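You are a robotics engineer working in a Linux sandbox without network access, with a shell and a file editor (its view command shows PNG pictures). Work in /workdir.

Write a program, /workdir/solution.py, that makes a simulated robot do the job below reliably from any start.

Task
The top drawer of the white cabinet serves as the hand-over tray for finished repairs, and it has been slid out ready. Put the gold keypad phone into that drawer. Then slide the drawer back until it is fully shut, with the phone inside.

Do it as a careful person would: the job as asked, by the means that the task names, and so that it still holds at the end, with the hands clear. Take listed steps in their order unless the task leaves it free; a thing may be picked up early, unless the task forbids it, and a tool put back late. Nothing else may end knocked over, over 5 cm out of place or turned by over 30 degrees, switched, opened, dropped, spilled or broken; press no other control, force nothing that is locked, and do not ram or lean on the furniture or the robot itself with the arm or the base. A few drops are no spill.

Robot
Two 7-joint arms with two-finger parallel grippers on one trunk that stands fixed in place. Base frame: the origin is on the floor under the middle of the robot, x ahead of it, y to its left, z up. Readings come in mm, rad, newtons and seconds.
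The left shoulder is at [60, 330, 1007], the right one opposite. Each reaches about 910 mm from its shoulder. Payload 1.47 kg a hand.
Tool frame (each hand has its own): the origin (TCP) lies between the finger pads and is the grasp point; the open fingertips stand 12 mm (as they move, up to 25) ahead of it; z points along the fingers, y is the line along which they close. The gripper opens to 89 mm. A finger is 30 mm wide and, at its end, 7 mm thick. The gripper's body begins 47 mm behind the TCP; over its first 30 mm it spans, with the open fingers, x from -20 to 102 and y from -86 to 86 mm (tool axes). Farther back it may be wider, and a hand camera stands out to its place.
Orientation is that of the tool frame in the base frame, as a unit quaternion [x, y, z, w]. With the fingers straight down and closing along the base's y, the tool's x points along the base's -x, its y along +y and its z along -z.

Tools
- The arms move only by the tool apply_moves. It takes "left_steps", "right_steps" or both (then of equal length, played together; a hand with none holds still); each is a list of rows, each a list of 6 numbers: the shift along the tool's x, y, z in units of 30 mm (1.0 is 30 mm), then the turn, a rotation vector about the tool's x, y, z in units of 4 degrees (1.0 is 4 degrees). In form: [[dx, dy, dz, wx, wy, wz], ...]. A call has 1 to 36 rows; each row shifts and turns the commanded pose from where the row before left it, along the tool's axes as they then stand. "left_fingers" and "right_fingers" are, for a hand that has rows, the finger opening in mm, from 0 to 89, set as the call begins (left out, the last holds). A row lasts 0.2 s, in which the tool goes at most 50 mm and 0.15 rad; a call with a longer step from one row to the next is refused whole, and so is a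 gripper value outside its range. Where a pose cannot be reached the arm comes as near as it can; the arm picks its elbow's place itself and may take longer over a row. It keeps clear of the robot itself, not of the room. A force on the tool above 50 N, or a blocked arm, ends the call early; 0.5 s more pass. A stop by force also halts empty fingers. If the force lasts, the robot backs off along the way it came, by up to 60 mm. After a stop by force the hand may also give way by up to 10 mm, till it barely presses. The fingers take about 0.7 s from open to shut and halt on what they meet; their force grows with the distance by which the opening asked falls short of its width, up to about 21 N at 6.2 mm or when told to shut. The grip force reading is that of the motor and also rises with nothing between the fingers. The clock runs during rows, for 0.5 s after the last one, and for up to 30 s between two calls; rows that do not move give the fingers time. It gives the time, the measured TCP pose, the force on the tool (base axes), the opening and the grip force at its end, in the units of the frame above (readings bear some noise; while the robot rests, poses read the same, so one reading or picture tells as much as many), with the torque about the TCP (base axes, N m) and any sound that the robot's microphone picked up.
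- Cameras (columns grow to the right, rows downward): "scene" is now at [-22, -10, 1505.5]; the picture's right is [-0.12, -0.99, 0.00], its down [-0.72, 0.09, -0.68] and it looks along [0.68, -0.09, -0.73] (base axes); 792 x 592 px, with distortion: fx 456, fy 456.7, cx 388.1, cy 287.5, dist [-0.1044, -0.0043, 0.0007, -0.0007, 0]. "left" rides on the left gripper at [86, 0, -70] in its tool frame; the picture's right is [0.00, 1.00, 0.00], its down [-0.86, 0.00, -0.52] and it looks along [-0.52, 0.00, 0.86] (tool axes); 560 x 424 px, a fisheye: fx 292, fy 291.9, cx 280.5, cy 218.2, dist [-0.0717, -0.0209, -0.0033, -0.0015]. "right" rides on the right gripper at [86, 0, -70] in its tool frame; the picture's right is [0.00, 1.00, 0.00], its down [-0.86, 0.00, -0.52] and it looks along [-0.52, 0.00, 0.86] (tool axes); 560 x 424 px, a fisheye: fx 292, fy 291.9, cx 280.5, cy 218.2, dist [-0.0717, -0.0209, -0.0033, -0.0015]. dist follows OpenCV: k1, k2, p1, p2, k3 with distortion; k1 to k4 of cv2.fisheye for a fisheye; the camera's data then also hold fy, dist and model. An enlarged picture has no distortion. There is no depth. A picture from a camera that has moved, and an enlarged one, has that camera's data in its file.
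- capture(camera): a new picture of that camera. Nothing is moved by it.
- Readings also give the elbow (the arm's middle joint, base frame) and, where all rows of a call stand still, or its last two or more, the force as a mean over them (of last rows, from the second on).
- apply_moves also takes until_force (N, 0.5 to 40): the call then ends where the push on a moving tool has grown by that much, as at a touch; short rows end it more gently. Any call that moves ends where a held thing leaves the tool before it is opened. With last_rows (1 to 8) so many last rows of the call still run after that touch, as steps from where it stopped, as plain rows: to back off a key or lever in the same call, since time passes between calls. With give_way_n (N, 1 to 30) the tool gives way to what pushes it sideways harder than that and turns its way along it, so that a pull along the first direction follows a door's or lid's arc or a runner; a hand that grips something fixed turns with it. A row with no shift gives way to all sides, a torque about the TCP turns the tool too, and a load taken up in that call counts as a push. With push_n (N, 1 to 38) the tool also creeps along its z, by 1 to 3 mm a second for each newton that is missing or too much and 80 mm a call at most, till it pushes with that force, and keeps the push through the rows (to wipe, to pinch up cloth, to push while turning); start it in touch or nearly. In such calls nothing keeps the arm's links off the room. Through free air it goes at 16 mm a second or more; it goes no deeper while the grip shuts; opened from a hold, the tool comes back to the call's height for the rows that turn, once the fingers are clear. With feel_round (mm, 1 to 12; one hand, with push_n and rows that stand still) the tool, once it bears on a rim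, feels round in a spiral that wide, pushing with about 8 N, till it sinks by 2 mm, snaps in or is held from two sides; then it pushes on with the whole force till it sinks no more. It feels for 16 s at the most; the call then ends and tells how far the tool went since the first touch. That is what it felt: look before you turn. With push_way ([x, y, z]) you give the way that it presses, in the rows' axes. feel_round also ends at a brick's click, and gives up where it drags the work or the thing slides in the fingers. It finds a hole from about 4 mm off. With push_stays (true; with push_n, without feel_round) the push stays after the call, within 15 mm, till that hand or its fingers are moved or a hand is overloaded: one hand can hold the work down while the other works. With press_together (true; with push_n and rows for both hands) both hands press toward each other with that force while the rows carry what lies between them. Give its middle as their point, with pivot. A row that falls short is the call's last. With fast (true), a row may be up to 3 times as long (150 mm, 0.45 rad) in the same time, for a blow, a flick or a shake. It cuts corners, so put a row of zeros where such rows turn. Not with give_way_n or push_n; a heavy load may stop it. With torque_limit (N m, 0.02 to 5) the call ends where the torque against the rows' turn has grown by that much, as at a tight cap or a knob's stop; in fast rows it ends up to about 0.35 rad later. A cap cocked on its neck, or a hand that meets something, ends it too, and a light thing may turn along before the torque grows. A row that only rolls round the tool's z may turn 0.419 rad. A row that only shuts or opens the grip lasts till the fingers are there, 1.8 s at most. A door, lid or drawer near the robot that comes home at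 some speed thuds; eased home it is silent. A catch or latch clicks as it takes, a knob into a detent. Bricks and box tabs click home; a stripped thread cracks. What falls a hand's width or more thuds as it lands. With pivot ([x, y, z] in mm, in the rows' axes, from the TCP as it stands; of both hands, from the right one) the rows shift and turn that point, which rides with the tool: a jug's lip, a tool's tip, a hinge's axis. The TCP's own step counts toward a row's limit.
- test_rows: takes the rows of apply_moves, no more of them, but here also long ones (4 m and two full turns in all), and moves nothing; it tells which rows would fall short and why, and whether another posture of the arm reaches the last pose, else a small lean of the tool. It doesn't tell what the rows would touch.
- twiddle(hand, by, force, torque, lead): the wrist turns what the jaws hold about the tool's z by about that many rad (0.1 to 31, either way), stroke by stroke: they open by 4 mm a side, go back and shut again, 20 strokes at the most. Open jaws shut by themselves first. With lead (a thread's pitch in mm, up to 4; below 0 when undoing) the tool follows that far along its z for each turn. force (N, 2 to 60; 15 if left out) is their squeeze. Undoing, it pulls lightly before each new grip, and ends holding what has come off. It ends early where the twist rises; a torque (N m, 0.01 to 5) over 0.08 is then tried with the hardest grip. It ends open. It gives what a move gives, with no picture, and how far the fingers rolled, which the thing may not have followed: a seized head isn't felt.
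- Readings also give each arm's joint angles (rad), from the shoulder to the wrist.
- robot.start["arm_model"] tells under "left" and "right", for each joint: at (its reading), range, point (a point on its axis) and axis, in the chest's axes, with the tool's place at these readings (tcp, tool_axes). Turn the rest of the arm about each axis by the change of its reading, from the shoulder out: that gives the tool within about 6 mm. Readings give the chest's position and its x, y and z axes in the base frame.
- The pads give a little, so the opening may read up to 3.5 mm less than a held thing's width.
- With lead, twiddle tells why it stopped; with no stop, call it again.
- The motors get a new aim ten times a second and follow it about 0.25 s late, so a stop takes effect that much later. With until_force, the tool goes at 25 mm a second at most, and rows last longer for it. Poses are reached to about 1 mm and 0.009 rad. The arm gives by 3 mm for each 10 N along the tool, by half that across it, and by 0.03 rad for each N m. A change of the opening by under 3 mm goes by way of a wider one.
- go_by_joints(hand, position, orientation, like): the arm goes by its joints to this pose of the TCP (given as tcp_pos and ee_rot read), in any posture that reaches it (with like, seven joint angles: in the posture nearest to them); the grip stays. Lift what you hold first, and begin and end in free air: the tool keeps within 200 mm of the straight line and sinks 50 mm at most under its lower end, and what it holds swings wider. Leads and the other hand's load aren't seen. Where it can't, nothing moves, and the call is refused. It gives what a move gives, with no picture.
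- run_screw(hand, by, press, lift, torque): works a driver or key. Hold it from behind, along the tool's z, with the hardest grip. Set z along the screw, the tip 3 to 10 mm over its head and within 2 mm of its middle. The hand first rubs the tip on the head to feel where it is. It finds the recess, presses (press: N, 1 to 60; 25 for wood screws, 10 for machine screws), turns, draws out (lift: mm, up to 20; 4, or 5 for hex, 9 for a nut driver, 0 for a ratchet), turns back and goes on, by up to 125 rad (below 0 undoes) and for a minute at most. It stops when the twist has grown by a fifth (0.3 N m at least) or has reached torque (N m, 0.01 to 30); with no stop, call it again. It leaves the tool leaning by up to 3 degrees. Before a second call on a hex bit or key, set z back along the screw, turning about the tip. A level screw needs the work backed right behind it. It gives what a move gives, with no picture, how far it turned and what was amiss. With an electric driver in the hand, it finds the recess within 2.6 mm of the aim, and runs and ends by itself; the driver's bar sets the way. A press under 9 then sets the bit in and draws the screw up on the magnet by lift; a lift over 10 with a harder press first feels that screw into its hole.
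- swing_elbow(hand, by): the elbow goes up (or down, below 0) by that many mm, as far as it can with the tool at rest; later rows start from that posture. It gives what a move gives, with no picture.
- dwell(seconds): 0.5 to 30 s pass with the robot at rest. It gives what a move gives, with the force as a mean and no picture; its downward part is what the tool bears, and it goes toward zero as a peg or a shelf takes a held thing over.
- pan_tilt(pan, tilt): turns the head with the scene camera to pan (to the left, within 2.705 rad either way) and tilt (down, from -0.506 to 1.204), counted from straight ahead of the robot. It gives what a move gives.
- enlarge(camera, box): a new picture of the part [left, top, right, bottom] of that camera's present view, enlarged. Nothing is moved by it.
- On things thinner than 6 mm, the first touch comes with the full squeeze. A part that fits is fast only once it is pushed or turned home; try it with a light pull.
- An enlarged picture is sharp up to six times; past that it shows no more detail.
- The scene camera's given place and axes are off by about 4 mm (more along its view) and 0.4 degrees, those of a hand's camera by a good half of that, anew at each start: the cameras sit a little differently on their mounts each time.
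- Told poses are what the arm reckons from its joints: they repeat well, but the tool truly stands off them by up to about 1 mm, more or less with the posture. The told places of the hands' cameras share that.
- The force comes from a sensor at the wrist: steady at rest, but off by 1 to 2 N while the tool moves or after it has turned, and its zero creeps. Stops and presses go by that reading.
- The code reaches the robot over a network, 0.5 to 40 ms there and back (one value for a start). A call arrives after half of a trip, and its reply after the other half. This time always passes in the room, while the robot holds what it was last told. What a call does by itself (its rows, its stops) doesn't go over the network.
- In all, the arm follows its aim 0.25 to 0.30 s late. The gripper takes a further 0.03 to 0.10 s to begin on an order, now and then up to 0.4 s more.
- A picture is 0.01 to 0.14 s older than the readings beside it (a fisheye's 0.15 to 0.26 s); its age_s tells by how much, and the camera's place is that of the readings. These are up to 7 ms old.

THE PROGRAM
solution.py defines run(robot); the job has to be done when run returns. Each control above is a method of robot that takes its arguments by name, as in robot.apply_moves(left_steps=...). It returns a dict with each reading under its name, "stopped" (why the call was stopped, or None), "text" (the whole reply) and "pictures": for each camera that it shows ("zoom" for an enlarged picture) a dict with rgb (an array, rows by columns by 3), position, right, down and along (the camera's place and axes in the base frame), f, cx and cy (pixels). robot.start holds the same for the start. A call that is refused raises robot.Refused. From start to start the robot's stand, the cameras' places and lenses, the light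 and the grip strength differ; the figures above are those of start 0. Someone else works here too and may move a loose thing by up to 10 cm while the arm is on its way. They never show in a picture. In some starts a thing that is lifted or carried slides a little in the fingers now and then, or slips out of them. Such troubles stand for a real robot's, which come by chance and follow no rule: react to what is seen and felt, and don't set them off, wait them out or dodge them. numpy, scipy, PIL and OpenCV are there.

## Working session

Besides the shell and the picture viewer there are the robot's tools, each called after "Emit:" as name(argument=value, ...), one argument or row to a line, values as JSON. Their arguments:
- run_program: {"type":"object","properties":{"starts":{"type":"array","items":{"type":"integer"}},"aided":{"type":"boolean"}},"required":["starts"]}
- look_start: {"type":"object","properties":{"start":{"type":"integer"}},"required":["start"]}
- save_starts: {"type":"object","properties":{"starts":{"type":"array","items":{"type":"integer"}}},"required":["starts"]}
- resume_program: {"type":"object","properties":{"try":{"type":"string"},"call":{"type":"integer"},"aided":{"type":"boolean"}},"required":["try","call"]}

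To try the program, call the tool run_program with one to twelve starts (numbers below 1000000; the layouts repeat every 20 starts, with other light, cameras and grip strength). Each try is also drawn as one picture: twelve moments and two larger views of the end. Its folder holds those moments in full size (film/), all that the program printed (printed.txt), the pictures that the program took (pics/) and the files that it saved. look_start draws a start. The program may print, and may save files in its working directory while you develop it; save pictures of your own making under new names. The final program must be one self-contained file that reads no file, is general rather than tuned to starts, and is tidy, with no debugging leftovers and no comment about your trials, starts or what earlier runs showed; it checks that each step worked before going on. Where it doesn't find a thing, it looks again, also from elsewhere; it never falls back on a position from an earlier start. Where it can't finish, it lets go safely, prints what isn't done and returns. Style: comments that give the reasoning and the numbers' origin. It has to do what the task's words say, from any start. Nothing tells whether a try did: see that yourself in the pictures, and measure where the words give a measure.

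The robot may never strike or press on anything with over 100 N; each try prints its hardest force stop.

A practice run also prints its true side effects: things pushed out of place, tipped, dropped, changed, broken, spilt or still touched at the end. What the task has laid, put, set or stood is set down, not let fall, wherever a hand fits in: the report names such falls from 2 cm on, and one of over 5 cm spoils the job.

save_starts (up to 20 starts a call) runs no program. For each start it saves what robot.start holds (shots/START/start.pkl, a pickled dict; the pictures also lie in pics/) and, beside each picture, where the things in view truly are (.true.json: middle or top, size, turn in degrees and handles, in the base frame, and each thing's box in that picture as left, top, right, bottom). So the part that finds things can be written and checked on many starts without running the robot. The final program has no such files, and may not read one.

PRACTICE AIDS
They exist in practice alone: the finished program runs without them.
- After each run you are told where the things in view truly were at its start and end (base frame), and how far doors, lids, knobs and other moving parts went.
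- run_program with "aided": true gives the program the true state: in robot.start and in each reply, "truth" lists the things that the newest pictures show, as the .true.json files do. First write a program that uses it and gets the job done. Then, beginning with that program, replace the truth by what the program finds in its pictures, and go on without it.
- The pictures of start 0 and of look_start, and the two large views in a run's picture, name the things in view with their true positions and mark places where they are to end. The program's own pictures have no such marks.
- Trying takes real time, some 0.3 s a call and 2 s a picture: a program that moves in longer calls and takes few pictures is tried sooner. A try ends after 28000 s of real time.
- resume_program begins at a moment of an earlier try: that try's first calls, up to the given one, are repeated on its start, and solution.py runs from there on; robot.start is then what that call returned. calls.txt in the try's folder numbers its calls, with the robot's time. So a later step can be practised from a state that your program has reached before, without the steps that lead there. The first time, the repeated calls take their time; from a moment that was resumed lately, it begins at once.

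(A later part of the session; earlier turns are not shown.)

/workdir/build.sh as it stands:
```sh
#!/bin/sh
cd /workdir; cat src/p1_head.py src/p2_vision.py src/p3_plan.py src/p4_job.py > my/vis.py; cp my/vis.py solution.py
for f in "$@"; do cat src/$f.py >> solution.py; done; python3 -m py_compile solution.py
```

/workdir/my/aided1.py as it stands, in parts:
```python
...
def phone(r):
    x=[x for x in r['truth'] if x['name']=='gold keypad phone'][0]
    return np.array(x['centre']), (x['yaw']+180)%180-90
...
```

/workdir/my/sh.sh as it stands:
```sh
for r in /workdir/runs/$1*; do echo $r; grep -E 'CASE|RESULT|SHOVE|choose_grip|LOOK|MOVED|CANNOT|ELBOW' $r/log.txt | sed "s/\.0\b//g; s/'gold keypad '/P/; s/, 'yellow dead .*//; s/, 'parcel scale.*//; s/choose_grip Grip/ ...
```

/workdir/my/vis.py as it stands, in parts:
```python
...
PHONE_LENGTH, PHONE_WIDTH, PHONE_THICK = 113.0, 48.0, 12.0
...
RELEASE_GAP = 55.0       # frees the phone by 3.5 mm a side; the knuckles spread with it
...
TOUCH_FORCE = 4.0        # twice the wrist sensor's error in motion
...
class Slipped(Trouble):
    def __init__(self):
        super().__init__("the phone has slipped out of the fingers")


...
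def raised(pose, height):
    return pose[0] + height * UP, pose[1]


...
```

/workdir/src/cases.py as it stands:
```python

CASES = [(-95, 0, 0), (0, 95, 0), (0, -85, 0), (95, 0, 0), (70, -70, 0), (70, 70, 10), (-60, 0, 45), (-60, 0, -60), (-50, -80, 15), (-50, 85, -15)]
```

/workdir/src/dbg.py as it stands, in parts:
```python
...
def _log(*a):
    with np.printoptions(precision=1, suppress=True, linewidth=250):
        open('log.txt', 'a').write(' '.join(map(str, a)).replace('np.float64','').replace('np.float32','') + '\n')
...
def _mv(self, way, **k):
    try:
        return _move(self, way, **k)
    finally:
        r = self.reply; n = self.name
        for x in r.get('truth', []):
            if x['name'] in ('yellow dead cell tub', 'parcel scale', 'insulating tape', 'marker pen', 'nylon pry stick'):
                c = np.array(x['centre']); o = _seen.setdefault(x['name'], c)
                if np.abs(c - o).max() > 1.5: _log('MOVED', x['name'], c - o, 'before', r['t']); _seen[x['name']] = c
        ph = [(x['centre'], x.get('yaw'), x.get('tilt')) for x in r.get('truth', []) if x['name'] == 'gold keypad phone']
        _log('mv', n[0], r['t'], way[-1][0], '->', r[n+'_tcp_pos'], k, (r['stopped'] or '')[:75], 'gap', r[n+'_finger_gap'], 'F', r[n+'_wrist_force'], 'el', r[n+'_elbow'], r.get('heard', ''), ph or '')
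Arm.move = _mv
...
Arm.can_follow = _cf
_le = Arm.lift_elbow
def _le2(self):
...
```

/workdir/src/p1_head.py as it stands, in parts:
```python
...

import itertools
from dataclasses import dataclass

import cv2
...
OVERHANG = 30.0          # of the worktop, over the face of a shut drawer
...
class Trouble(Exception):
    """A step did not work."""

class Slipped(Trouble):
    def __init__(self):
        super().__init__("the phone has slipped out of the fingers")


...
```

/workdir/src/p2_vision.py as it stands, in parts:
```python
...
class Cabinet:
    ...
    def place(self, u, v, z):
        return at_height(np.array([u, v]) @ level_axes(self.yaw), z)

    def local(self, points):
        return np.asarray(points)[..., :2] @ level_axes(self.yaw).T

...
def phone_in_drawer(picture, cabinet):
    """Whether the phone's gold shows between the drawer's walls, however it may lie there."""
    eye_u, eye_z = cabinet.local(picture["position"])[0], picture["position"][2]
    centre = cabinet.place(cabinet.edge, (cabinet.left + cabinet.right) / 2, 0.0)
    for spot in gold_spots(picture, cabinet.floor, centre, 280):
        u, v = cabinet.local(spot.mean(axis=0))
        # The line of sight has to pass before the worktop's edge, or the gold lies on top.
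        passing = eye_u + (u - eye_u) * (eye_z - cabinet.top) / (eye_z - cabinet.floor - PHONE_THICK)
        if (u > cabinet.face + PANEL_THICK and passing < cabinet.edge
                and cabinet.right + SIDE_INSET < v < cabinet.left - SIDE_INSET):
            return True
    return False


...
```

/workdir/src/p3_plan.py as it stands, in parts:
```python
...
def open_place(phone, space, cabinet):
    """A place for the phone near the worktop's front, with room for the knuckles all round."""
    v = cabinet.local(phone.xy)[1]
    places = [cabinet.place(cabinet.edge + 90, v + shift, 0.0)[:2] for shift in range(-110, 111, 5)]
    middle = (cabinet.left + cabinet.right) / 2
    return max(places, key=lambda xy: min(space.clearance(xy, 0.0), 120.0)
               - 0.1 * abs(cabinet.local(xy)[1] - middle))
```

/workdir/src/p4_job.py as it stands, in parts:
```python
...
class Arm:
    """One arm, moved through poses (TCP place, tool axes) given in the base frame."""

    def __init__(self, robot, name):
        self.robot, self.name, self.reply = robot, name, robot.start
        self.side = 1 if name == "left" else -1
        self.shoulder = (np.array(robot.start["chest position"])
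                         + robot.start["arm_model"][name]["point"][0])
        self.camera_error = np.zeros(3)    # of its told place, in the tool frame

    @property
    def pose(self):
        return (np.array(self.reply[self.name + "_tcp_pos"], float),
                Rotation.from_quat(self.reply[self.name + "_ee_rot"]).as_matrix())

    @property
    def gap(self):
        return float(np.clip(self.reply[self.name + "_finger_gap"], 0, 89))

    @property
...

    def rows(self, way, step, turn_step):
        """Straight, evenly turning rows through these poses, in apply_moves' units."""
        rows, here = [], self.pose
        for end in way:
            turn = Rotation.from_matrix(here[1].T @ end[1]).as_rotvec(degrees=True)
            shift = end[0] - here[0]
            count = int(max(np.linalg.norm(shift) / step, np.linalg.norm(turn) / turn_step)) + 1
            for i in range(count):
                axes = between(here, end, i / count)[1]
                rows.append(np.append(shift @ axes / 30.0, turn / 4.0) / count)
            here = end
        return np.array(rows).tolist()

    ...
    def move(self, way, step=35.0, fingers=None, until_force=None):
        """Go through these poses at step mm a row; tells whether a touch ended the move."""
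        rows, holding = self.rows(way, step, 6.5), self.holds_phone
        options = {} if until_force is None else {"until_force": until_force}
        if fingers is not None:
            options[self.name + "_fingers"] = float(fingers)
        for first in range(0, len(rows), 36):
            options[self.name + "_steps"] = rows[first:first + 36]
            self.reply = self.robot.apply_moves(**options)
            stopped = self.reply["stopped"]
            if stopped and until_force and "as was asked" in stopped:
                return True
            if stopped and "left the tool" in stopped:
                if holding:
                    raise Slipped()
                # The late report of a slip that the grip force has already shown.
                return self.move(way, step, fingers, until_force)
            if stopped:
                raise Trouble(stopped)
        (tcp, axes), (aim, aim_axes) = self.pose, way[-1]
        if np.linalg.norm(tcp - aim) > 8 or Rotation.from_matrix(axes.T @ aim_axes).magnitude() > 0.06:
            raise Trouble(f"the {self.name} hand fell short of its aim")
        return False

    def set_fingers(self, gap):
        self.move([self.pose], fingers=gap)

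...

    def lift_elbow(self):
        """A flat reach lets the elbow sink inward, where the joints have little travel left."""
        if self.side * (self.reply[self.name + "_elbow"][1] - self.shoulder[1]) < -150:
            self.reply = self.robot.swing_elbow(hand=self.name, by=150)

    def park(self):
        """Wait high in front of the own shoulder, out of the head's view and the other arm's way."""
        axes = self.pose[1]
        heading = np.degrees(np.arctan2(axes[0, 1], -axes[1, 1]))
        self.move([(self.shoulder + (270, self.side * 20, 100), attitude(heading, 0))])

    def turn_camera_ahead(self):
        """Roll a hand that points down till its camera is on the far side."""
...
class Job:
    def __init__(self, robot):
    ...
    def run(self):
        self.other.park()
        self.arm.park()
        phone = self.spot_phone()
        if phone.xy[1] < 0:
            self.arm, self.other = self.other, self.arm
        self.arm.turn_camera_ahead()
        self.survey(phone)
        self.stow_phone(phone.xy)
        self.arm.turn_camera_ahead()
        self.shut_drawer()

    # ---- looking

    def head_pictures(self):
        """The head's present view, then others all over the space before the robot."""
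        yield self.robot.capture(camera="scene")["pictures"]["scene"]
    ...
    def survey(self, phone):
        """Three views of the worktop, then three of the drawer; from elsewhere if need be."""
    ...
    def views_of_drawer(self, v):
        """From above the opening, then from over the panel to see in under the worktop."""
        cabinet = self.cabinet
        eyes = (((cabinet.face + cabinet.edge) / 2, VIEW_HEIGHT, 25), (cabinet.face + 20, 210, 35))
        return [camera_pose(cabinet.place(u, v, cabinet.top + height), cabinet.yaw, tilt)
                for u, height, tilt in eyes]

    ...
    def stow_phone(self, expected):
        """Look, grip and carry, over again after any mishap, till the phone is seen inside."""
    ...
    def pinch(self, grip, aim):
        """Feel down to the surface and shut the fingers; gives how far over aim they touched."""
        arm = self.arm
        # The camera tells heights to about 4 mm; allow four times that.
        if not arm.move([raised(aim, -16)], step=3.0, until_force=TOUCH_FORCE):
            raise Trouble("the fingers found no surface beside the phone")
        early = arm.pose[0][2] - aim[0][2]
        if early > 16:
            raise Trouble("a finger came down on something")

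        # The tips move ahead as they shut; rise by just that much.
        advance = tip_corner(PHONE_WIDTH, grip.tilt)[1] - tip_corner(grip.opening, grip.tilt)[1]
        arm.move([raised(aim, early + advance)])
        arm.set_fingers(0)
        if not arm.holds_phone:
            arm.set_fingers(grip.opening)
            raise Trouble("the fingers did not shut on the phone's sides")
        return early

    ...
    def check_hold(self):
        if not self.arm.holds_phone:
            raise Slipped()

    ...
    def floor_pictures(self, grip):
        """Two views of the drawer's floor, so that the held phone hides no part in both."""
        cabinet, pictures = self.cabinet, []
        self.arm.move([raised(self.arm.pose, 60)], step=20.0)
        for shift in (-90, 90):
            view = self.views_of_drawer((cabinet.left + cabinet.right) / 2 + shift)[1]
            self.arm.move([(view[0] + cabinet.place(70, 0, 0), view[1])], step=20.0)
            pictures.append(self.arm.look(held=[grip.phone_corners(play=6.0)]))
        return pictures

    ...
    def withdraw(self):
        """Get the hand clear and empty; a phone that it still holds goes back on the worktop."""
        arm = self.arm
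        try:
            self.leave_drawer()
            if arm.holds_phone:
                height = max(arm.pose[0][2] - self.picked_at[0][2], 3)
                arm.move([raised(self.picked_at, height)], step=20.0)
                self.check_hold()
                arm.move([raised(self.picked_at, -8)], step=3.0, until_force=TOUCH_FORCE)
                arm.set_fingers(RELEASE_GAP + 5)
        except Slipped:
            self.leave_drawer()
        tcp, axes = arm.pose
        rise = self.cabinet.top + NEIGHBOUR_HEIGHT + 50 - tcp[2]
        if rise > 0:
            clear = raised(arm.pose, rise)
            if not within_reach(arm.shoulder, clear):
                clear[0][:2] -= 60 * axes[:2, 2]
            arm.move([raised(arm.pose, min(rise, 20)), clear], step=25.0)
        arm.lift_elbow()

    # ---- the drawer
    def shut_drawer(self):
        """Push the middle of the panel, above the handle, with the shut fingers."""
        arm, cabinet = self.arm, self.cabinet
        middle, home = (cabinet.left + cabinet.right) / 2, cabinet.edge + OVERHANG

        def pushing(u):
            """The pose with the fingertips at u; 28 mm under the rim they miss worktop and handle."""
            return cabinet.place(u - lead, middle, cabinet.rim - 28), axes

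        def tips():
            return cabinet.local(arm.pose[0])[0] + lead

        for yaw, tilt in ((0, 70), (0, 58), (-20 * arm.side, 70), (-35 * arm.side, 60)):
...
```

```bash
cd /workdir && python3 - <<'EOF'
p='src/p4_job.py'; s=open(p).read()
s=s.replace('''        self.camera_error = np.zeros(3)    # of its told place, in the tool frame
''','''        self.camera_error = np.zeros(3)    # of its told place, in the tool frame
        self.squeezing = False             # the fingers were last told to shut
''')
old=s[s.index('    @property\n    def holds_phone'):s.index('    def rows(')]
s=s.replace(old,'''    def holds(self):
        """Whether anything is between the fingers.

        Slack fingers read the same gap with the phone as just after losing it, so
        the gap counts only once they bear on something, if only on each other.
        """
        for _ in range(6):
            if not self.squeezing or self.reply[self.name + "_gripper_force"] > 8:
                break
            self.reply = self.robot.dwell(seconds=0.5)
        return self.squeezing and self.gap > PHONE_THICK / 2

    def holds_by_sides(self):
        return self.holds() and abs(self.gap - PHONE_WIDTH) < 5

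''')
s=s.replace('''        rows, holding = self.rows(way, step, 6.5), self.holds_phone
''','''        holding, rows = self.holds(), self.rows(way, step, 6.5)
''')
s=s.replace('''            options[self.name + "_fingers"] = float(fingers)
''','''            options[self.name + "_fingers"], self.squeezing = float(fingers), fingers == 0
''')
s=s.replace("# The late report of a slip that the grip force has already shown.","# The late report of a slip that the fingers' gap has already shown.")
s=s.replace('''        if not arm.holds_phone:
            arm.set_fingers(grip.opening)''','''        if not arm.holds_by_sides():
            arm.set_fingers(grip.opening)''')
s=s.replace('''        if not self.arm.holds_phone:
            raise Slipped()''','''        if not self.arm.holds_by_sides():
            raise Slipped()''')
s=s.replace('''            if arm.holds_phone:
                height = max(arm.pose[0][2] - self.picked_at[0][2], 3)
                arm.move([raised(self.picked_at, height)], step=20.0)
                self.check_hold()
                arm.move([raised(self.picked_at, -8)], step=3.0, until_force=TOUCH_FORCE)
                arm.set_fingers(RELEASE_GAP + 5)
''','''            if arm.holds():
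                height = max(arm.pose[0][2] - self.picked_at[0][2], 3)
                arm.move([raised(self.picked_at, height)], step=20.0)
            if arm.holds():
                arm.move([raised(self.picked_at, -8)], step=3.0, until_force=TOUCH_FORCE)
                arm.set_fingers(RELEASE_GAP + 5)
''')
s=s.replace('super().__init__("the phone has slipped out of the fingers")','super().__init__("the phone has slipped")')
open(p,'w').write(s)
p='src/dbg.py'; s=open(p).read()
s=s.replace("'gap', r[n+'_finger_gap'],","'gap', r[n+'_finger_gap'], r[n+'_gripper_force'],")
open(p,'w').write(s)
EOF
grep -n holds_phone src/*.py; n=$(grep -n 'CASE (95, 0' runs/013_start20/log.txt | cut -d: -f1); m=$(grep -n 'CASE (70, 70' runs/013_start20/log.txt | cut -d: -f1); sed -n "$((n+25)),${m}p" runs/013_start20/log.txt | grep -v find_phone | head -40| sed 's/the force on the tool changed by as much as/TOUCH/; s/stopped in row//; s/el \[[^]]*\]//' | cut -c1-200
grep -h -o -E " (4[0-9]\.[0-9]|0\.0) [0-9]+\.[0-9] \[[0-9-]+\.[0-9], [0-9-]+\.[0-9], 1[0-9]{3}" runs/00[0-5]*/log.txt | awk '{print ($1>5?"hold":"empty"), $2}' | sort -k1,1 -k2n | awk '{a[$1]=a[$1]" "$2} END{for(k in a) print k, substr(a[k],1,200)}'
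```

```text
mv l 316.3 [717.9   8.7 877.9] -> [718.3, 9.0, 893.8] {'step': 3.0, 'until_force': 4.0}  11 (left hand): TOUCH  gap 58.9 F [-0.1, 0.1, 0.1]   [([774.0, 10.0, 876.0], -90.0, 90)]
mv l 317.1 [717.9   8.7 894.8] -> [718.5, 8.9, 894.3] {}  gap 58.9 F [-0.2, 0.2, -0.3]   [([774.0, 10.0, 876.0], -90.0, 90)]
mv l 318.5 [718.5   8.9 894.3] -> [718.2, 9.0, 894.7] {'fingers': 0}  gap 48.0 F [0.1, -0.1, -0.1]   [([774.0, 9.0, 876.0], -90.0, 90)]
mv l 321.3 [802.4 -60.6 896.9] -> [801.8, -60.8, 897.6] {'step': 12.0}  gap 48.0 F [-1.0, 0.2, 2.7]   [([857.0, -59.0, 876.0], -88.0, 90)]
mv l 322.0 [802.4 -60.6 897.9] -> [802.7, -61.5, 897.6] {'step': 20.0}  gap 48.0 F [-0.1, -0.4, 2.9]   [([858.0, -60.0, 876.0], -88.0, 90)]
mv l 323.2 [802.4 -60.6 886.9] -> [802.5, -61.4, 897.6] {'step': 3.0, 'until_force': 4.0}  3 (left hand): TOUCH w gap 48.0 F [0.1, 0.1, 1.6]   [([858.0, -60.0, 876.0], -88.0, 90)]
mv l 324.1 [802.5 -61.4 897.6] -> [802.6, -60.3, 897.6] {'fingers': 60.0}  gap 60.5 F [0.4, 0.0, 0.0]   [([858.0, -60.0, 876.0], -88.0, 90)]
mv l 325.5 [802.6 -60.3 985. ] -> [802.8, -60.1, 984.7] {'step': 25.0}  gap 60.1 F [0.3, 0.2, -0.5]   [([858.0, -60.0, 876.0], -88.0, 90)]
ELBOW [258.9, 153.0, 1138.7] [271.1, 171.9, 1144.0] None
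MOVED yellow dead cell tub [  6. -16.   0.] before 329.2
mv l 329.2 [ 470.8    9.6 1029.6] -> [470.3, 8.4, 1029.9] {}  gap 60.5 F [1.2, -0.1, 0.7]   [([858.0, -60.0, 876.0], -88.0, 90)]
CASE (70, -70, 0) {'gold keypad ': ([858.0, -60.0, 876.0], -88.0), 'yellow dead ': ([768.0, -198.0, 900.0], -90.0)}
mv l 331.2 [ 670.8    9.6 1029.6] -> [671.5, 11.1, 1027.8] {'fingers': 89}  gap 88.9 F [1.1, 0.5, 0.7]   [([858.0, -60.0, 876.0], -88.0, 90)]
choose_grip Grip(turn=(-15.0), tilt=50, back=12, opening=74)
mv l 335.1 [836.6 -58.7 967.6] -> [836.2, -59.1, 970.4] {'fingers': 74}  gap 74.1 F [0.4, -0.3, 0.3]   [([858.0, -60.0, 876.0], -88.0, 90)]
mv l 339.6 [836.8 -59.1 916.6] -> [837.0, -58.0, 913.8] {'until_force': 5.0}  gap 74.1 F [0.1, 0.2, 0.0]   [([858.0, -60.0, 876.0], -88.0, 90)]
mv l 343.3 [836.5 -58.6 876.6] -> [837.5, -59.0, 892.6] {'step': 3.0, 'until_force': 4.0}  10 (left hand): TOUCH  gap 74.1 F [-0.2, 0.0, 0.9]   [([858.0, -60.0, 876.0], -88.0, 90)]
mv l 344.2 [836.5 -58.6 896.2] -> [837.2, -58.4, 896.0] {}  gap 74.1 F [-0.2, -0.1, -0.1]   [([858.0, -60.0, 876.0], -88.0, 90)]
mv l 345.6 [837.2 -58.4 896. ] -> [836.8, -58.6, 897.3] {'fingers': 0}  gap 50.3 F [0.2, 0.2, 2.2]   [([858.0, -62.0, 876.0], -97.0, 90)]
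mv l 349.8 [719.4  28.3 900.3] -> [719.0, 27.2, 900.6] {'step': 12.0}  gap 48.0 F [-0.6, 0.8, 3.1]   [([743.0, 24.0, 876.0], -100.0, 90)]
mv l 350.5 [719.4  28.3 900.6] -> [719.4, 27.3, 900.7] {'step': 20.0}  gap 48.0 F [-0.8, 0.4, 3.5]   [([743.0, 24.0, 876.0], -100.0, 90)]
mv l 351.7 [719.4  28.3 888.2] -> [719.6, 27.6, 900.9] {'step': 3.0, 'until_force': 4.0}  3 (left hand): TOUCH w gap 48.0 F [0.0, -0.2, 0.0]   [([743.0, 24.0, 876.0], -100.0, 90)]
mv l 353.4 [719.6  27.6 900.9] -> [719.8, 28.6, 900.9] {'fingers': 60.0}  gap 60.1 F [-0.1, -0.2, 0.0]   [([743.0, 24.0, 876.0], -100.0, 90)]
mv l 354.8 [719.8  28.6 985. ] -> [719.4, 28.8, 985.5] {'step': 25.0}  gap 60.1 F [-0.1, -0.3, -0.1]   [([743.0, 24.0, 876.0], -100.0, 90)]
mv l 356.5 [ 602.    27.4 1029.6] -> [602.4, 27.6, 1030.6] {'fingers': 89}  gap 88.9 F [0.8, -0.1, 0.5]   [([743.0, 24.0, 876.0], -100.0, 90)]
choose_grip Grip(turn=0, tilt=40, back=0, opening=68)
mv l 359.5 [740.1  24.  969.2] -> [739.9, 24.5, 968.9] {'fingers': 68}  gap 67.9 F [0.0, 0.0, -0.3]   [([743.0, 24.0, 876.0], -100.0, 90)]
mv l 363.1 [739.2  23.5 918.2] -> [739.5, 22.6, 918.4] {'until_force': 5.0}  gap 67.9 F [0.2, 0.0, 0.0]   [([743.0, 24.0, 876.0], -100.0, 90)]
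mv l 367.0 [739.9  23.5 878.2] -> [739.8, 22.5, 894.4] {'step': 3.0, 'until_force': 4.0}  11 (left hand): TOUCH  gap 67.9 F [-0.3, -0.3, 0.9]   [([743.0, 24.0, 876.0], -100.0, 90)]
mv l 367.9 [739.9  23.5 897.4] -> [739.8, 24.3, 897.6] {}  gap 67.9 F [0.2, 0.6, 0.1]   [([743.0, 24.0, 876.0], -100.0, 90)]
mv l 369.6 [739.8  24.3 897.6] -> [739.7, 23.7, 897.7] {'fingers': 0}  gap 48.0 F [-0.3, -0.4, -0.1]   [([743.0, 23.0, 876.0], -100.0, 90)]
mv l 371.9 [739.7  23.7 913.7] -> [739.6, 24.1, 913.6] {'step': 8.0}  gap 48.0 F [0.1, -0.1, -0.8]   [([743.0, 24.0, 892.0], -100.0, 90)]
mv l 373.8 [561.9  -1.5 913.4] -> [636.0, 9.7, 913.8] {'step': 20.0}  7 (left hand): the held thing left the tool; the commanded p gap 0.0 F [0.2, -0.1, 0.8]   [([717.0, 17.0, 876.0], -105.0, 90)]
mv l 375.3 [636.    9.7 985.2] -> [636.7, 9.3, 985.4] {'step': 25.0}  gap 0.0 F [0.3, -0.2, -0.1]   [([717.0, 17.0, 876.0], -105.0, 90)]
mv l 377.0 [ 592.    16.7 1029.8] -> [591.5, 16.7, 1029.4] {'fingers': 89}  gap 88.9 F [0.6, -0.1, 0.0]   [([717.0, 17.0, 876.0], -105.0, 90)]
choose_grip Grip(turn=180, tilt=40, back=0, opening=68)
mv l 379.8 [713.4  17.1 969.4] -> [712.9, 17.0, 970.8] {'fingers': 68}  gap 67.9 F [0.2, -0.2, 0.9]   [([717.0, 17.0, 876.0], -105.0, 90)]
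mv l 383.4 [712.7  17.  918.4] -> [713.1, 16.8, 918.2] {'until_force': 5.0}  gap 67.9 F [-0.2, 0.0, -0.2]   [([717.0, 17.0, 876.0], -105.0, 90)]
mv l 387.3 [713.2  17.  878.4] -> [713.3, 16.5, 894.3] {'step': 3.0, 'until_force': 4.0}  12 (left hand): TOUCH  gap 67.9 F [-0.3, 0.1, 0.9]   [([717.0, 17.0, 876.0], -105.0, 90)]
mv l 388.1 [713.2  17.  897.3] -> [713.1, 17.2, 896.9] {}  gap 67.9 F [0.2, -0.1, -0.4]   [([717.0, 17.0, 876.0], -105.0, 90)]
hold  0.1 19.6 20.4 27.0 27.1 27.3 27.4 27.4 27.4 27.4 27.5 27.6 27.6 27.6 27.7 27.7 27.7 27.7 27.7 27.7 27.7 27.8 27.8 27.8 27.8 27.8 27.8 27.9 27.9 27.9 27.9 28.0 28.0 28.0 28.0 28.1 28.1 28.1 28.1 28.1 
empty  14.7 15.6 15.8 15.8 15.9 15.9 15.9 16.1 16.1 16.2 19.9 19.9 19.9 20.4 21.3 21.4 21.4 21.4 21.6 21.6 21.6 21.7 21.7 21.7 21.7 21.7 21.7 21.7 21.8 21.8 21.9 21.9 21.9 21.9 21.9 22.0 22.0 22.0 22.1 22.1
```

```bash
cd /workdir && ./build.sh dbg shove cases
```

```text
(no output)
```

Emit:
run_program(
  starts=[20,22],
  aided=true,
)

```text
start 20: the program ran to its end; ended at 266 s after 222 calls; force stops 0; side effects: keypad phone was dropped, not set down; gold keypad phone was let fall 14 cm into its place; picture: runs/014_start20/film.png
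truly, at the start (base frame, mm): gold keypad phone middle [788.0, 10.0, 876.0], turned -90.0 degrees; top spares cabinet drawer inside top [736.0, 40.0, 728.0], turned -90.0 degrees; top spares cabinet drawer middle [672.0, 40.0, 744.0], slid to 200.0 (shut 0.0, open 445.0); insulating tape middle [600.0, -120.0, 738.0], turned -90.0 degrees; yellow dead cell tub middle [760.0, -175.0, 900.0], turned -90.0 degrees; phone end key middle [779.0, -5.0, 882.0], slid to -0.0 (shut 0.0, open 1.0); parcel scale tare button middle [714.0, 175.0, 889.0], slid to -0.0 (shut 0.0, open 2.0); nylon pry stick middle [576.0, 160.0, 731.0], turned -82.0 degrees
truly, at the end (base frame, mm): gold keypad phone middle [762.0, -29.0, 735.0], turned -14.0 degrees; top spares cabinet drawer middle [872.0, 40.0, 744.0], slid to 0.0 (shut 0.0, open 445.0); phone call key middle [750.0, -17.0, 729.0], slid to -0.0 (shut 0.0, open 1.0); phone one key middle [753.0, -5.0, 729.0], slid to -0.0 (shut 0.0, open 1.0); phone four key middle [755.0, 4.0, 729.0], slid to -0.0 (shut 0.0, open 1.0); phone seven key middle [757.0, 13.0, 729.0], slid to -0.0 (shut 0.0, open 1.0); phone star key middle [760.0, 22.0, 729.0], slid to -0.0 (shut 0.0, open 1.0); parcel scale tare button middle [712.0, 180.0, 889.0], slid to -0.0 (shut 0.0, open 2.0); phone ok key middle [764.0, -21.0, 729.0], slid to -0.0 (shut 0.0, open 1.0); phone two key middle [767.0, -9.0, 729.0], slid to -0.0 (shut 0.0, open 1.0); phone five key middle [769.0, 0.0, 729.0], slid to -0.0 (shut 0.0, open 1.0); phone eight key middle [772.0, 9.0, 729.0], slid to -0.0 (shut 0.0, open 1.0); phone zero key middle [774.0, 18.0, 729.0], slid to -0.0 (shut 0.0, open 1.0); phone end key middle [778.0, -24.0, 729.0], slid to -0.0 (shut 0.0,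 open 1.0); phone three key middle [781.0, -12.0, 729.0], slid to -0.0 (shut 0.0, open 1.0); phone six key middle [783.0, -3.0, 729.0], slid to -0.0 (shut 0.0, open 1.0)
truly, parts that move: top spares cabinet drawer slides from 0 (shut) to 445 (open) mm: 200 at the start, 0 to 200 on the way, 0 at the end; phone end key slides from 0 (shut) to 1 (open) mm: -0 at the start, -0 to -0 on the way, -0 at the end; parcel scale tare button slides from 0 (shut) to 2 (open) mm: -0 at the start, -0 to -0 on the way, -0 at the end; phone zero key slides from 0 (shut) to 1 (open) mm: -0 at the start, -0 to -0 on the way, -0 at the end; phone star key slides from 0 (shut) to 1 (open) mm: -0 at the start, -0 to -0 on the way, -0 at the end; phone hash key slides from 0 (shut) to 1 (open) mm: -0 at the start, -0 to -0 on the way, -0 at the end; phone eight key slides from 0 (shut) to 1 (open) mm: -0 at the start, -0 to -0 on the way, -0 at the end; phone seven key slides from 0 (shut) to 1 (open) mm: -0 at the start, -0 to -0 on the way, -0 at the end
Looking for the phone again: the phone has slipped out of the fingers.
The phone lies in the top drawer, and the drawer is shut.
Not done: the phone was not set down; it fell into the drawer.

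start 22: the program ran to its end; ended at 506 s after 398 calls; force stops 0; side effects: none; picture: runs/014_start22/film.png
truly, at the start (base frame, mm): gold keypad phone middle [738.0, 10.0, 876.0], turned -90.0 degrees; top spares cabinet drawer inside top [686.0, 40.0, 728.0], turned -90.0 degrees; top spares cabinet drawer middle [622.0, 40.0, 744.0], slid to 200.0 (shut 0.0, open 445.0); yellow dead cell tub middle [710.0, -175.0, 900.0], turned -90.0 degrees; insulating tape middle [550.0, -120.0, 738.0], turned -90.0 degrees; parcel scale tare button middle [664.0, 175.0, 889.0], slid to -0.0 (shut 0.0, open 2.0); phone end key middle [729.0, -5.0, 882.0], slid to -0.0 (shut 0.0, open 1.0)
truly, at the end (base frame, mm): gold keypad phone middle [680.0, 8.0, 876.0], turned -149.0 degrees; top spares cabinet drawer inside top [686.0, 40.0, 728.0], turned -90.0 degrees; top spares cabinet drawer middle [622.0, 40.0, 744.0], slid to 200.0 (shut 0.0, open 445.0); phone ok key middle [676.0, 15.0, 882.0], slid to -0.0 (shut 0.0, open 1.0); phone end key middle [663.0, 8.0, 882.0], slid to -0.0 (shut 0.0, open 1.0); phone two key middle [669.0, 26.0, 882.0], slid to -0.0 (shut 0.0, open 1.0); phone call key middle [688.0, 23.0, 882.0], slid to -0.0 (shut 0.0, open 1.0); phone three key middle [657.0, 19.0, 882.0], slid to -0.0 (shut 0.0, open 1.0); phone one key middle [682.0, 34.0, 882.0], slid to -0.0 (shut 0.0, open 1.0); phone five key middle [664.0, 34.0, 882.0], slid to -0.0 (shut 0.0, open 1.0); phone six key middle [652.0, 27.0, 882.0], slid to -0.0 (shut 0.0, open 1.0); phone four key middle [677.0, 42.0, 882.0], slid to -0.0 (shut 0.0, open 1.0); phone eight key middle [660.0, 42.0, 882.0], slid to -0.0 (shut 0.0, open 1.0); phone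 nine key middle [647.0, 34.0, 882.0], slid to -0.0 (shut 0.0, open 1.0); phone seven key middle [672.0, 50.0, 882.0], slid to -0.0 (shut 0.0, open 1.0); phone zero key middle [655.0, 50.0, 882.0], slid to -0.0 (shut 0.0, open 1.0)
truly, parts that move: top spares cabinet drawer slides from 0 (shut) to 445 (open) mm: 200 at the start, 200 to 200 on the way, 200 at the end; parcel scale tare button slides from 0 (shut) to 2 (open) mm: -0 at the start, -0 to -0 on the way, -0 at the end; phone end key slides from 0 (shut) to 1 (open) mm: -0 at the start, -0 to -0 on the way, -0 at the end; phone hash key slides from 0 (shut) to 1 (open) mm: -0 at the start, -0 to -0 on the way, -0 at the end; phone zero key slides from 0 (shut) to 1 (open) mm: -0 at the start, -0 to -0 on the way, -0 at the end; phone star key slides from 0 (shut) to 1 (open) mm: -0 at the start, -0 to -0 on the way, -0 at the end; phone nine key slides from 0 (shut) to 1 (open) mm: -0 at the start, -0 to -0 on the way, -0 at the end; phone eight key slides from 0 (shut) to 1 (open) mm: -0 at the start, -0 to -0 on the way, -0 at the end
Looking for the phone again: a finger came down on something.
Not done: the phone is not in the drawer, and the drawer is not shut (the right hand fell short of its aim).
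The hand could not be taken clear (the right hand fell short of its aim).
```

```bash
cd /workdir && sh my/sh.sh 014; grep -n -E "gap 4[0-9]\.[0-9] [0-7]\.[0-9] " runs/014*/log.txt | cut -c1-200
```

```text
/workdir/runs/014_start20

CASE (-95, 0, 0) {P: ([693, 10, 876], -90)} (0, 40, 0, 68) ok 
CASE (0, 95, 0) {P: ([789, 105, 876], -90)} (0, 58, 44, 59) ELBOW [170.9, 158, 1223] [171, 159, 1223] None CANNOT left hand would fall short: row 2 (row 2: joint 7 at its end (1 is at the shoulder); short by 21 mm and 0.122 rad; another posture of the arm reaches the last pose) CANNOT left hand would fall short: row 2, 3, 4, 5 (row 2: joint 7 at its end (1 is at the shoulder); short by 20 mm and 0.017 rad; another posture of the arm reaches the last pose) CANNOT left hand would fall short: row 2, 3, 4, 5 (row 2: joint 7 at its end (1 is at the shoulder); short by 21 mm and 0.017 rad; another posture of the arm reaches the last pose) CANNOT left hand would fall short: row 2, 3, 4, 5 (row 2: joint 7 at its end (1 is at the shoulder); short by 76 mm and 0.07 rad; another posture of the arm reaches the last pose) CANNOT left hand would fall short: row 2, 3, 4, 5 (row 2: joint 7 at its end (1 is at the shoulder); short by 77 mm and 0.07 rad; another posture of the arm reaches the last pose) CANNOT left hand would fall short: row 3 (row 3: joint 7 at its end (1 is at the shoulder); short by 24 mm and 0.035 rad; another posture of the arm reaches the last pose) CANNOT left hand would fall short: row 3 (row 3: joint 7 at its end (1 is at the shoulder); short by 25 mm and 0.035 rad; another posture of the arm reaches the last pose) (0, 50, 0, 68) ok 
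CASE (0, -85, 0) {P: ([789, -76, 876], -90)} (0, 58, 44, 59) ELBOW [174, 159.9, 1222.9] [173.9, 161, 1223.9] None CANNOT left hand would fall short: row 2 (row 2: joint 7 at its end (1 is at the shoulder); short by 21 mm and 0.122 rad; another posture of the arm reaches the last pose) CANNOT left hand would fall short: row 2, 3, 4, 5 (row 2: joint 7 at its end (1 is at the shoulder); short by 5 mm and 0 rad; another posture of the arm reaches the last pose) CANNOT left hand would fall short: row 2, 3, 4, 5 (row 2: joint 7 at its end (1 is at the shoulder); short by 7 mm and 0 rad; another posture of the arm reaches the last pose) CANNOT left hand would fall short: row 2, 3, 4, 5 (row 2: joint 7 at its end (1 is at the shoulder); short by 69 mm and 0.052 rad; another posture of the arm reaches the last pose) CANNOT left hand would fall short: row 2, 3, 4, 5 (row 2: joint 7 at its end (1 is at the shoulder); short by 70 mm and 0.052 rad; another posture of the arm reaches the last pose) CANNOT left hand would fall short: row 3 (row 3: joint 7 at its end (1 is at the shoulder); short by 11 mm and 0.017 rad; another posture of the arm reaches the last pose) CANNOT left hand would fall short: row 3 (row 3: joint 7 at its end (1 is at the shoulder); short by 11 mm and 0.017 rad; another posture of the arm reaches the last pose) (0, 50, 0, 68) ELBOW [180, 114.9, 1174.1] [184.9, 227, 1257.1] None CANNOT left hand would fall short: row 3 (row 3: joint 7 at its end (1 is at the shoulder); short by 7 mm and 0.14 rad; another posture of the arm reaches the last pose) RESULT in the drawer CANNOT left hand would fall short: row 2, 3, 4, 5 (row 2: the arm would meet the robot's body; short by 39 mm and 0.244 rad; another posture of the arm reaches the last pose) CANNOT left hand would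 fall short: row 2 (row 2: the arm would meet the robot's body; short by 19 mm and 0.087 rad; another posture of the arm reaches the last pose) CANNOT left hand would fall short: row 3 (row 3: the arm would meet the robot's body; short by 38 mm and 0 rad; another posture of the arm reaches the last pose) 
/workdir/runs/014_start22

CASE (-95, 0, 0) {P: ([644, 12, 876], -89)} (0, 40, 0, 68) ok 
CASE (0, 95, 0) {P: ([740, 106, 876], -91)} ((15), 58, 44, 74) (0, 40, 0, 68) ok 
CASE (0, -85, 0) {P: ([738, -73, 876], -90)} (0, 50, 44, 59) (0, 58, 44, 59) ELBOW [129, -166.9, 1245.9] [152, -206, 1262] None (0, 40, 0, 68) ok ELBOW [236, -172, 1187.1] [245.9, -190.1, 1192] None 
CASE (95, 0, 0) {P: ([834, 11, 876], -91) (0, 45, 0, 68) ELBOW [173.9, -154, 1218] [197.1, -192.9, 1232.9] None ok MOVED yellow dead cell tub [  6. -17.   0.] before 338.5 
CASE (70, -70, 0) {P: ([809, -59, 876], -90) (180, 40, 0, 68) ELBOW [188, -170, 1222.1] [195.9, -183.1, 1227] None ok ELBOW [232.8, -167.1, 1186] [249, -192.1, 1191.1] None 
CASE (70, 70, 10) {P: ([809, 80, 876], -81) (0, 45, 0, 68) ELBOW [174, -154.1, 1218] [196, -192.1, 1233] None ok 
CASE (-60, 0, 45) {P: ([679, 11, 876], -44)} (0, 40, 0, 68) ok 
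```

```bash
cd /workdir && f() { grep -v -E 'find_phone|CANNOT' | sed 's/the force on the tool changed by as much as/TOUCH/; s/stopped in row//; s/until_force/uf/; s/\.[0-9]\b//g' | cut -c1-190; }; n=$(grep -n 'CASE (0, -85' runs/014_start20/log.txt | cut -d: -f1); tail -n +$n runs/014_start20/log.txt | f | head -32; echo; tail -12 runs/014_start22/log.txt | f
```

```text
CASE (0, -85, 0) {'gold keypad ': ([789, -76, 876], -90)}
mv l 193 [ 671   10 1029] -> [672, 11, 1027] {'fingers': 89}  gap 88 0 F [0, 0, 0] el [213, 240, 1246]  [([789, -76, 876], -90, 90)]
choose_grip Grip(turn=0, tilt=58, back=44, opening=59)
mv l 196 [732 -76.  968] -> [733, -75, 971] {'fingers': 59}  gap 58 0 F [0, 0, 0] el [223, 159, 1188]  [([789, -76, 876], -90, 90)]
mv l 200 [733 -76 917] -> [733, -76, 917] {'uf': 5}  gap 58 0 F [-0, 0, -0] el [229, 145, 1168]  [([789, -76, 876], -90, 90)]
mv l 204 [733 -76 877] -> [733, -77, 893] {'step': 3, 'uf': 4}  11 (left hand): TOUCH  gap 58 0 F [-0, -0, 0] el [231, 138, 1157]  [([789, -76, 876], -90, 90)]
mv l 204 [733 -76 894] -> [733, -76, 895] {}  gap 58 0 F [0, -0, 0] el [230, 139, 1157]  [([789, -76, 876], -90, 90)]
mv l 206 [733 -76 895. ] -> [732, -76, 895] {'fingers': 0}  gap 48 27 F [-0, -0, 0] el [230, 139, 1157]  [([789, -76, 876], -90, 90)]
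mv l 209 [684  39 898] -> [685, 39, 899] {'step': 12}  gap 48 28 F [0, -0, 2] el [209, 195, 1225]  [([741, 28, 876], -103, 90)]
mv l 210 [684  39 899] -> [684, 39, 899] {'step': 20}  gap 48 27 F [0, -0, 2] el [211, 196, 1226]  [([741, 28, 876], -103, 90)]
mv l 211 [684  39 886] -> [684, 39, 899] {'step': 3, 'uf': 4}  3 (left hand): TOUCH w gap 48 27 F [-0, 0, 0] el [212, 200, 1226]  [([741, 28, 876], -103, 90)]
mv l 212 [684  39 899] -> [684, 40, 899] {'fingers': 60}  gap 60 0 F [0, 0, 0] el [211, 197, 1226]  [([741, 28, 876], -103, 90)]
mv l 213 [684  40 984] -> [684, 40, 985] {'step': 25}  gap 60 0 F [0, 0, 0] el [174, 159, 1222]  [([741, 28, 876], -103, 90)]
ELBOW [174, 159, 1222] [173, 161, 1223] None
mv l 216 [ 515   39 1029] -> [515, 40, 1029] {'fingers': 89}  gap 88 0 F [0, 0, 0] el [156, 90, 1156]  [([741, 28, 876], -103, 90)]
choose_grip Grip(turn=0, tilt=50, back=0, opening=68)
mv l 219 [736  28.  968] -> [735, 27, 968] {'fingers': 68}  gap 67 0 F [0, -0, 0] el [263, 135, 1107]  [([741, 28, 876], -103, 90)]
mv l 223 [732  28 917] -> [732, 28, 916] {'uf': 5}  gap 67 0 F [0, 0, 0] el [248, 116, 1093]  [([741, 28, 876], -103, 90)]
mv l 226 [732  28 877] -> [732, 28, 893] {'step': 3, 'uf': 4}  10 (left hand): TOUCH  gap 67 0 F [-0, 0, 0] el [246, 111, 1087]  [([741, 28, 876], -103, 90)]
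mv l 227 [732  28 895] -> [732, 29, 895] {}  gap 67 0 F [-0, -0, 0] el [246, 111, 1088]  [([741, 28, 876], -103, 90)]
mv l 229 [732  29 895] -> [732, 29, 896] {'fingers': 0}  gap 48 27 F [0, 0, 2] el [245, 112, 1089]  [([741, 28, 876], -102, 90)]
mv l 231 [732  29 912] -> [732, 29, 911] {'step': 8}  gap 48 27 F [-0, 0, -1] el [246, 115, 1095]  [([741, 27, 891], -102, 90)]
mv l 234 [564   6 911] -> [563, 6, 912] {'step': 20}  9 (left hand): the held thing left the tool; the commanded p gap 0 14 F [0, -0, -0] el [190, 91, 1129]  [([562, -29, 735], -14, 90)]
mv l 235 [563   6 984] -> [563, 6, 984] {'step': 25}  gap 0 14 F [0, -0, 0] el [180, 114, 1174]  [([562, -29, 735], -14, 90)]
ELBOW [180, 114, 1174] [184, 227, 1257] None
mv l 239 [ 515   16 1029] -> [514, 17, 1029] {'fingers': 89}  gap 88 0 F [0, 0, 0] el [181, 77, 1106]  [([562, -29, 735], -14, 90)]
phone_in_drawer True
RESULT in the drawer
mv l 243 [426.   40 863] -> [426, 38, 864] {'fingers': 0}  gap 0 19 F [-0, -0, 0] el [-3, 40, 1030]  [([562, -29, 735], -14, 90)]
mv l 246 [426.   40 798] -> [425, 41, 798] {'uf': 6}  gap 0 19 F [-0, -0, -0] el [7, 38, 984]  [([562, -29, 735], -14, 90)]
mv l 256 [636  40 798] -> [636, 39, 797] {'step': 5, 'uf': 15}  gap 0 19 F [-2, 0, 0] el [197, 67, 981]  [([746, -29, 735], -14, 90)]
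mv l 258 [671  40 798] -> [646, 39, 797] {'step': 2, 'uf': 10}  8 (left hand): TOUCH w gap 0 19 F [-0, 0, -0] el [204, 70, 983] click [([762, -29, 735], -14, 90)]

mv r 491 [704  12 918] -> [704, 11, 917] {'uf': 5}  gap 68 0 F [0, -0, -0] el [245, -232, 1217]  [([708, 12, 876], -90, 90)]
mv r 495 [703  11 878] -> [704, 12, 894] {'step': 3, 'uf': 4}  11 (right hand): TOUCH gap 68 0 F [0, 0, 0] el [250, -227, 1211]  [([708, 12, 876], -90, 90)]
mv r 496 [703  11 897] -> [703, 10, 897] {}  gap 68 0 F [0, 0, 0] el [249, -229, 1212]  [([708, 12, 876], -90, 90)]
mv r 498 [703  10 897] -> [703, 11, 897] {'fingers': 0}  gap 48 27 F [0, 0, 2] el [249, -229, 1212]  [([707, 12, 876], -91, 90)]
mv r 501 [676  15 899] -> [677, 14, 898] {'step': 12}  gap 48 28 F [0, 0, -0] el [275, -126, 1039]  [([679, 11, 877], -148, 90)]
mv r 502 [676  15 900] -> [677, 14, 898] {'step': 20}  gap 48 27 F [0, 0, -0] el [274, -127, 1045]  [([679, 11, 877], -148, 90)]
mv r 503 [676  15 889] -> [678, 11, 897] {'step': 3, 'uf': 4}  3 (right hand): TOUCH  gap 48 27 F [0, -0, 0] el [276, -127, 1030]  [([680, 8, 876], -149, 90)]
mv r 504 [678.   11 897] -> [677, 11, 897] {'fingers': 60}  gap 60 0 F [0, -0, -0] el [276, -126, 1034]  [([680, 8, 876], -149, 90)]
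mv r 504 [655  47 985] -> [676, 11, 917] {'step': 25}  gap 60 0 F [0, -0, 0] el [274, -127, 1049]  [([680, 8, 876], -149, 90)]
mv r 506 [654  47 985] -> [674, 10, 935] {'step': 25}  gap 60 0 F [0, -0, -0] el [273, -127, 1053]  [([680, 8, 876], -149, 90)]
```

```bash
cd /workdir && python3 - <<'EOF'
p='src/p1_head.py'; s=open(p).read()
s=s.replace('''class Slipped(Trouble):
    def __init__(self):
        super().__init__("the phone has slipped out of the fingers")
''','''class FellShort(Trouble):
    """An arm has come only as near to its aim as it could."""


class Slipped(Trouble):
    """The phone is no longer held as it was gripped."""

    def __init__(self):
        super().__init__("the phone has slipped")
''')
s=s.replace("import itertools\nfrom dataclasses","import itertools\nfrom contextlib import suppress\nfrom dataclasses")
open(p,'w').write(s)

p='src/p4_job.py'; s=open(p).read()
s=s.replace('raise Trouble(f"the {self.name} hand fell short of its aim")','raise FellShort(f"the {self.name} hand fell short of its aim")')
s=s.replace('''        self.squeezing = False ''','''        self.posture = None                # its joint angles when it first came to rest
        self.squeezing = False ''')
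old=s[s.index('    def lift_elbow'):s.index('    def park(')]
s=s.replace(old,'''    def rest_at(self, pose):
        """Come to this pose in free air, in the posture that the arm first had there.

        A flat reach lets the elbow sink inward, where the joints have little travel left.
        """
        with suppress(FellShort):
            self.move([pose])
        joints = list(self.reply[self.name + "_joint angles"])
        self.posture = self.posture or joints
        if np.abs(np.subtract(joints, self.posture)).max() > np.radians(35):
            self.reply = self.robot.go_by_joints(
                hand=self.name, position=pose[0].tolist(), like=self.posture,
                orientation=Rotation.from_matrix(pose[1]).as_quat().tolist())

''')
s=s.replace("        arm.lift_elbow()\n","        self.rest()\n")
s=s.replace('''        self.survey(phone)
        self.stow_phone(phone.xy)
        self.arm.turn_camera_ahead()
        self.shut_drawer()
''','''        self.survey(phone)
        self.rest()
        self.stow_phone(phone.xy)
        self.shut_drawer()

    def rest(self):
        """Between steps the hand waits high over the drawer, where nothing is near it."""
        self.arm.rest_at(self.views_of_drawer(self.cabinet.middle)[0])
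''')
s=s.replace('''            self.arm.turn_camera_ahead()
        raise Trouble("the phone is out of''','''            self.arm.turn_camera_ahead()
        raise Trouble("the phone is out of''')
s=s.replace("        middle = (cabinet.left + cabinet.right) / 2\n        for across in (v, middle + 120, middle - 120):","        for across in (v, cabinet.middle + 120, cabinet.middle - 120):")
s=s.replace("self.views_of_drawer((cabinet.left + cabinet.right) / 2 + shift)","self.views_of_drawer(cabinet.middle + shift)")
s=s.replace("        middle, home = (cabinet.left + cabinet.right) / 2, cabinet.edge + OVERHANG\n","        home = cabinet.edge + OVERHANG\n")
s=s.replace("cabinet.place(u - lead, middle, cabinet.rim - 28)","cabinet.place(u - lead, cabinet.middle, cabinet.rim - 28)")
open(p,'w').write(s)

p='src/p2_vision.py'; s=open(p).read()
s=s.replace('''    @property
    def rim(self):''','''    @property
    def middle(self):
        return (self.left + self.right) / 2

    @property
    def rim(self):''')
s=s.replace("cabinet.place(cabinet.edge, (cabinet.left + cabinet.right) / 2, 0.0)","cabinet.place(cabinet.edge, cabinet.middle, 0.0)")
open(p,'w').write(s)
p='src/p3_plan.py'; s=open(p).read()
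s=s.replace("    middle = (cabinet.left + cabinet.right) / 2\n","").replace("abs(cabinet.local(xy)[1] - middle))","abs(cabinet.local(xy)[1] - cabinet.middle))")
open(p,'w').write(s)

p='src/dbg.py'; s=open(p).read()
s=s[:s.index('_le = Arm.lift_elbow')]+'''_le = Arm.rest_at
def _le2(self, pose):
    _le(self, pose); r = self.reply; n = self.name
    _log('REST', r['t'], r[n + '_tcp_pos'], r[n + '_elbow'], r[n + '_joint angles'], r['stopped'])
Arm.rest_at = _le2
'''
open(p,'w').write(s)
open('src/cases.py','w').write('\nCASES = [(0, 95, 0), (0, -85, 0), (95, 0, 0), (-50, -80, 15), (-50, 85, -15), (-30, 0, 35), (-30, 0, -35)]\n')
EOF
grep -n "left + " src/p*.py; ./build.sh dbg shove cases
```

```text
src/p2_vision.py:261:        return (self.left + self.right) / 2
```

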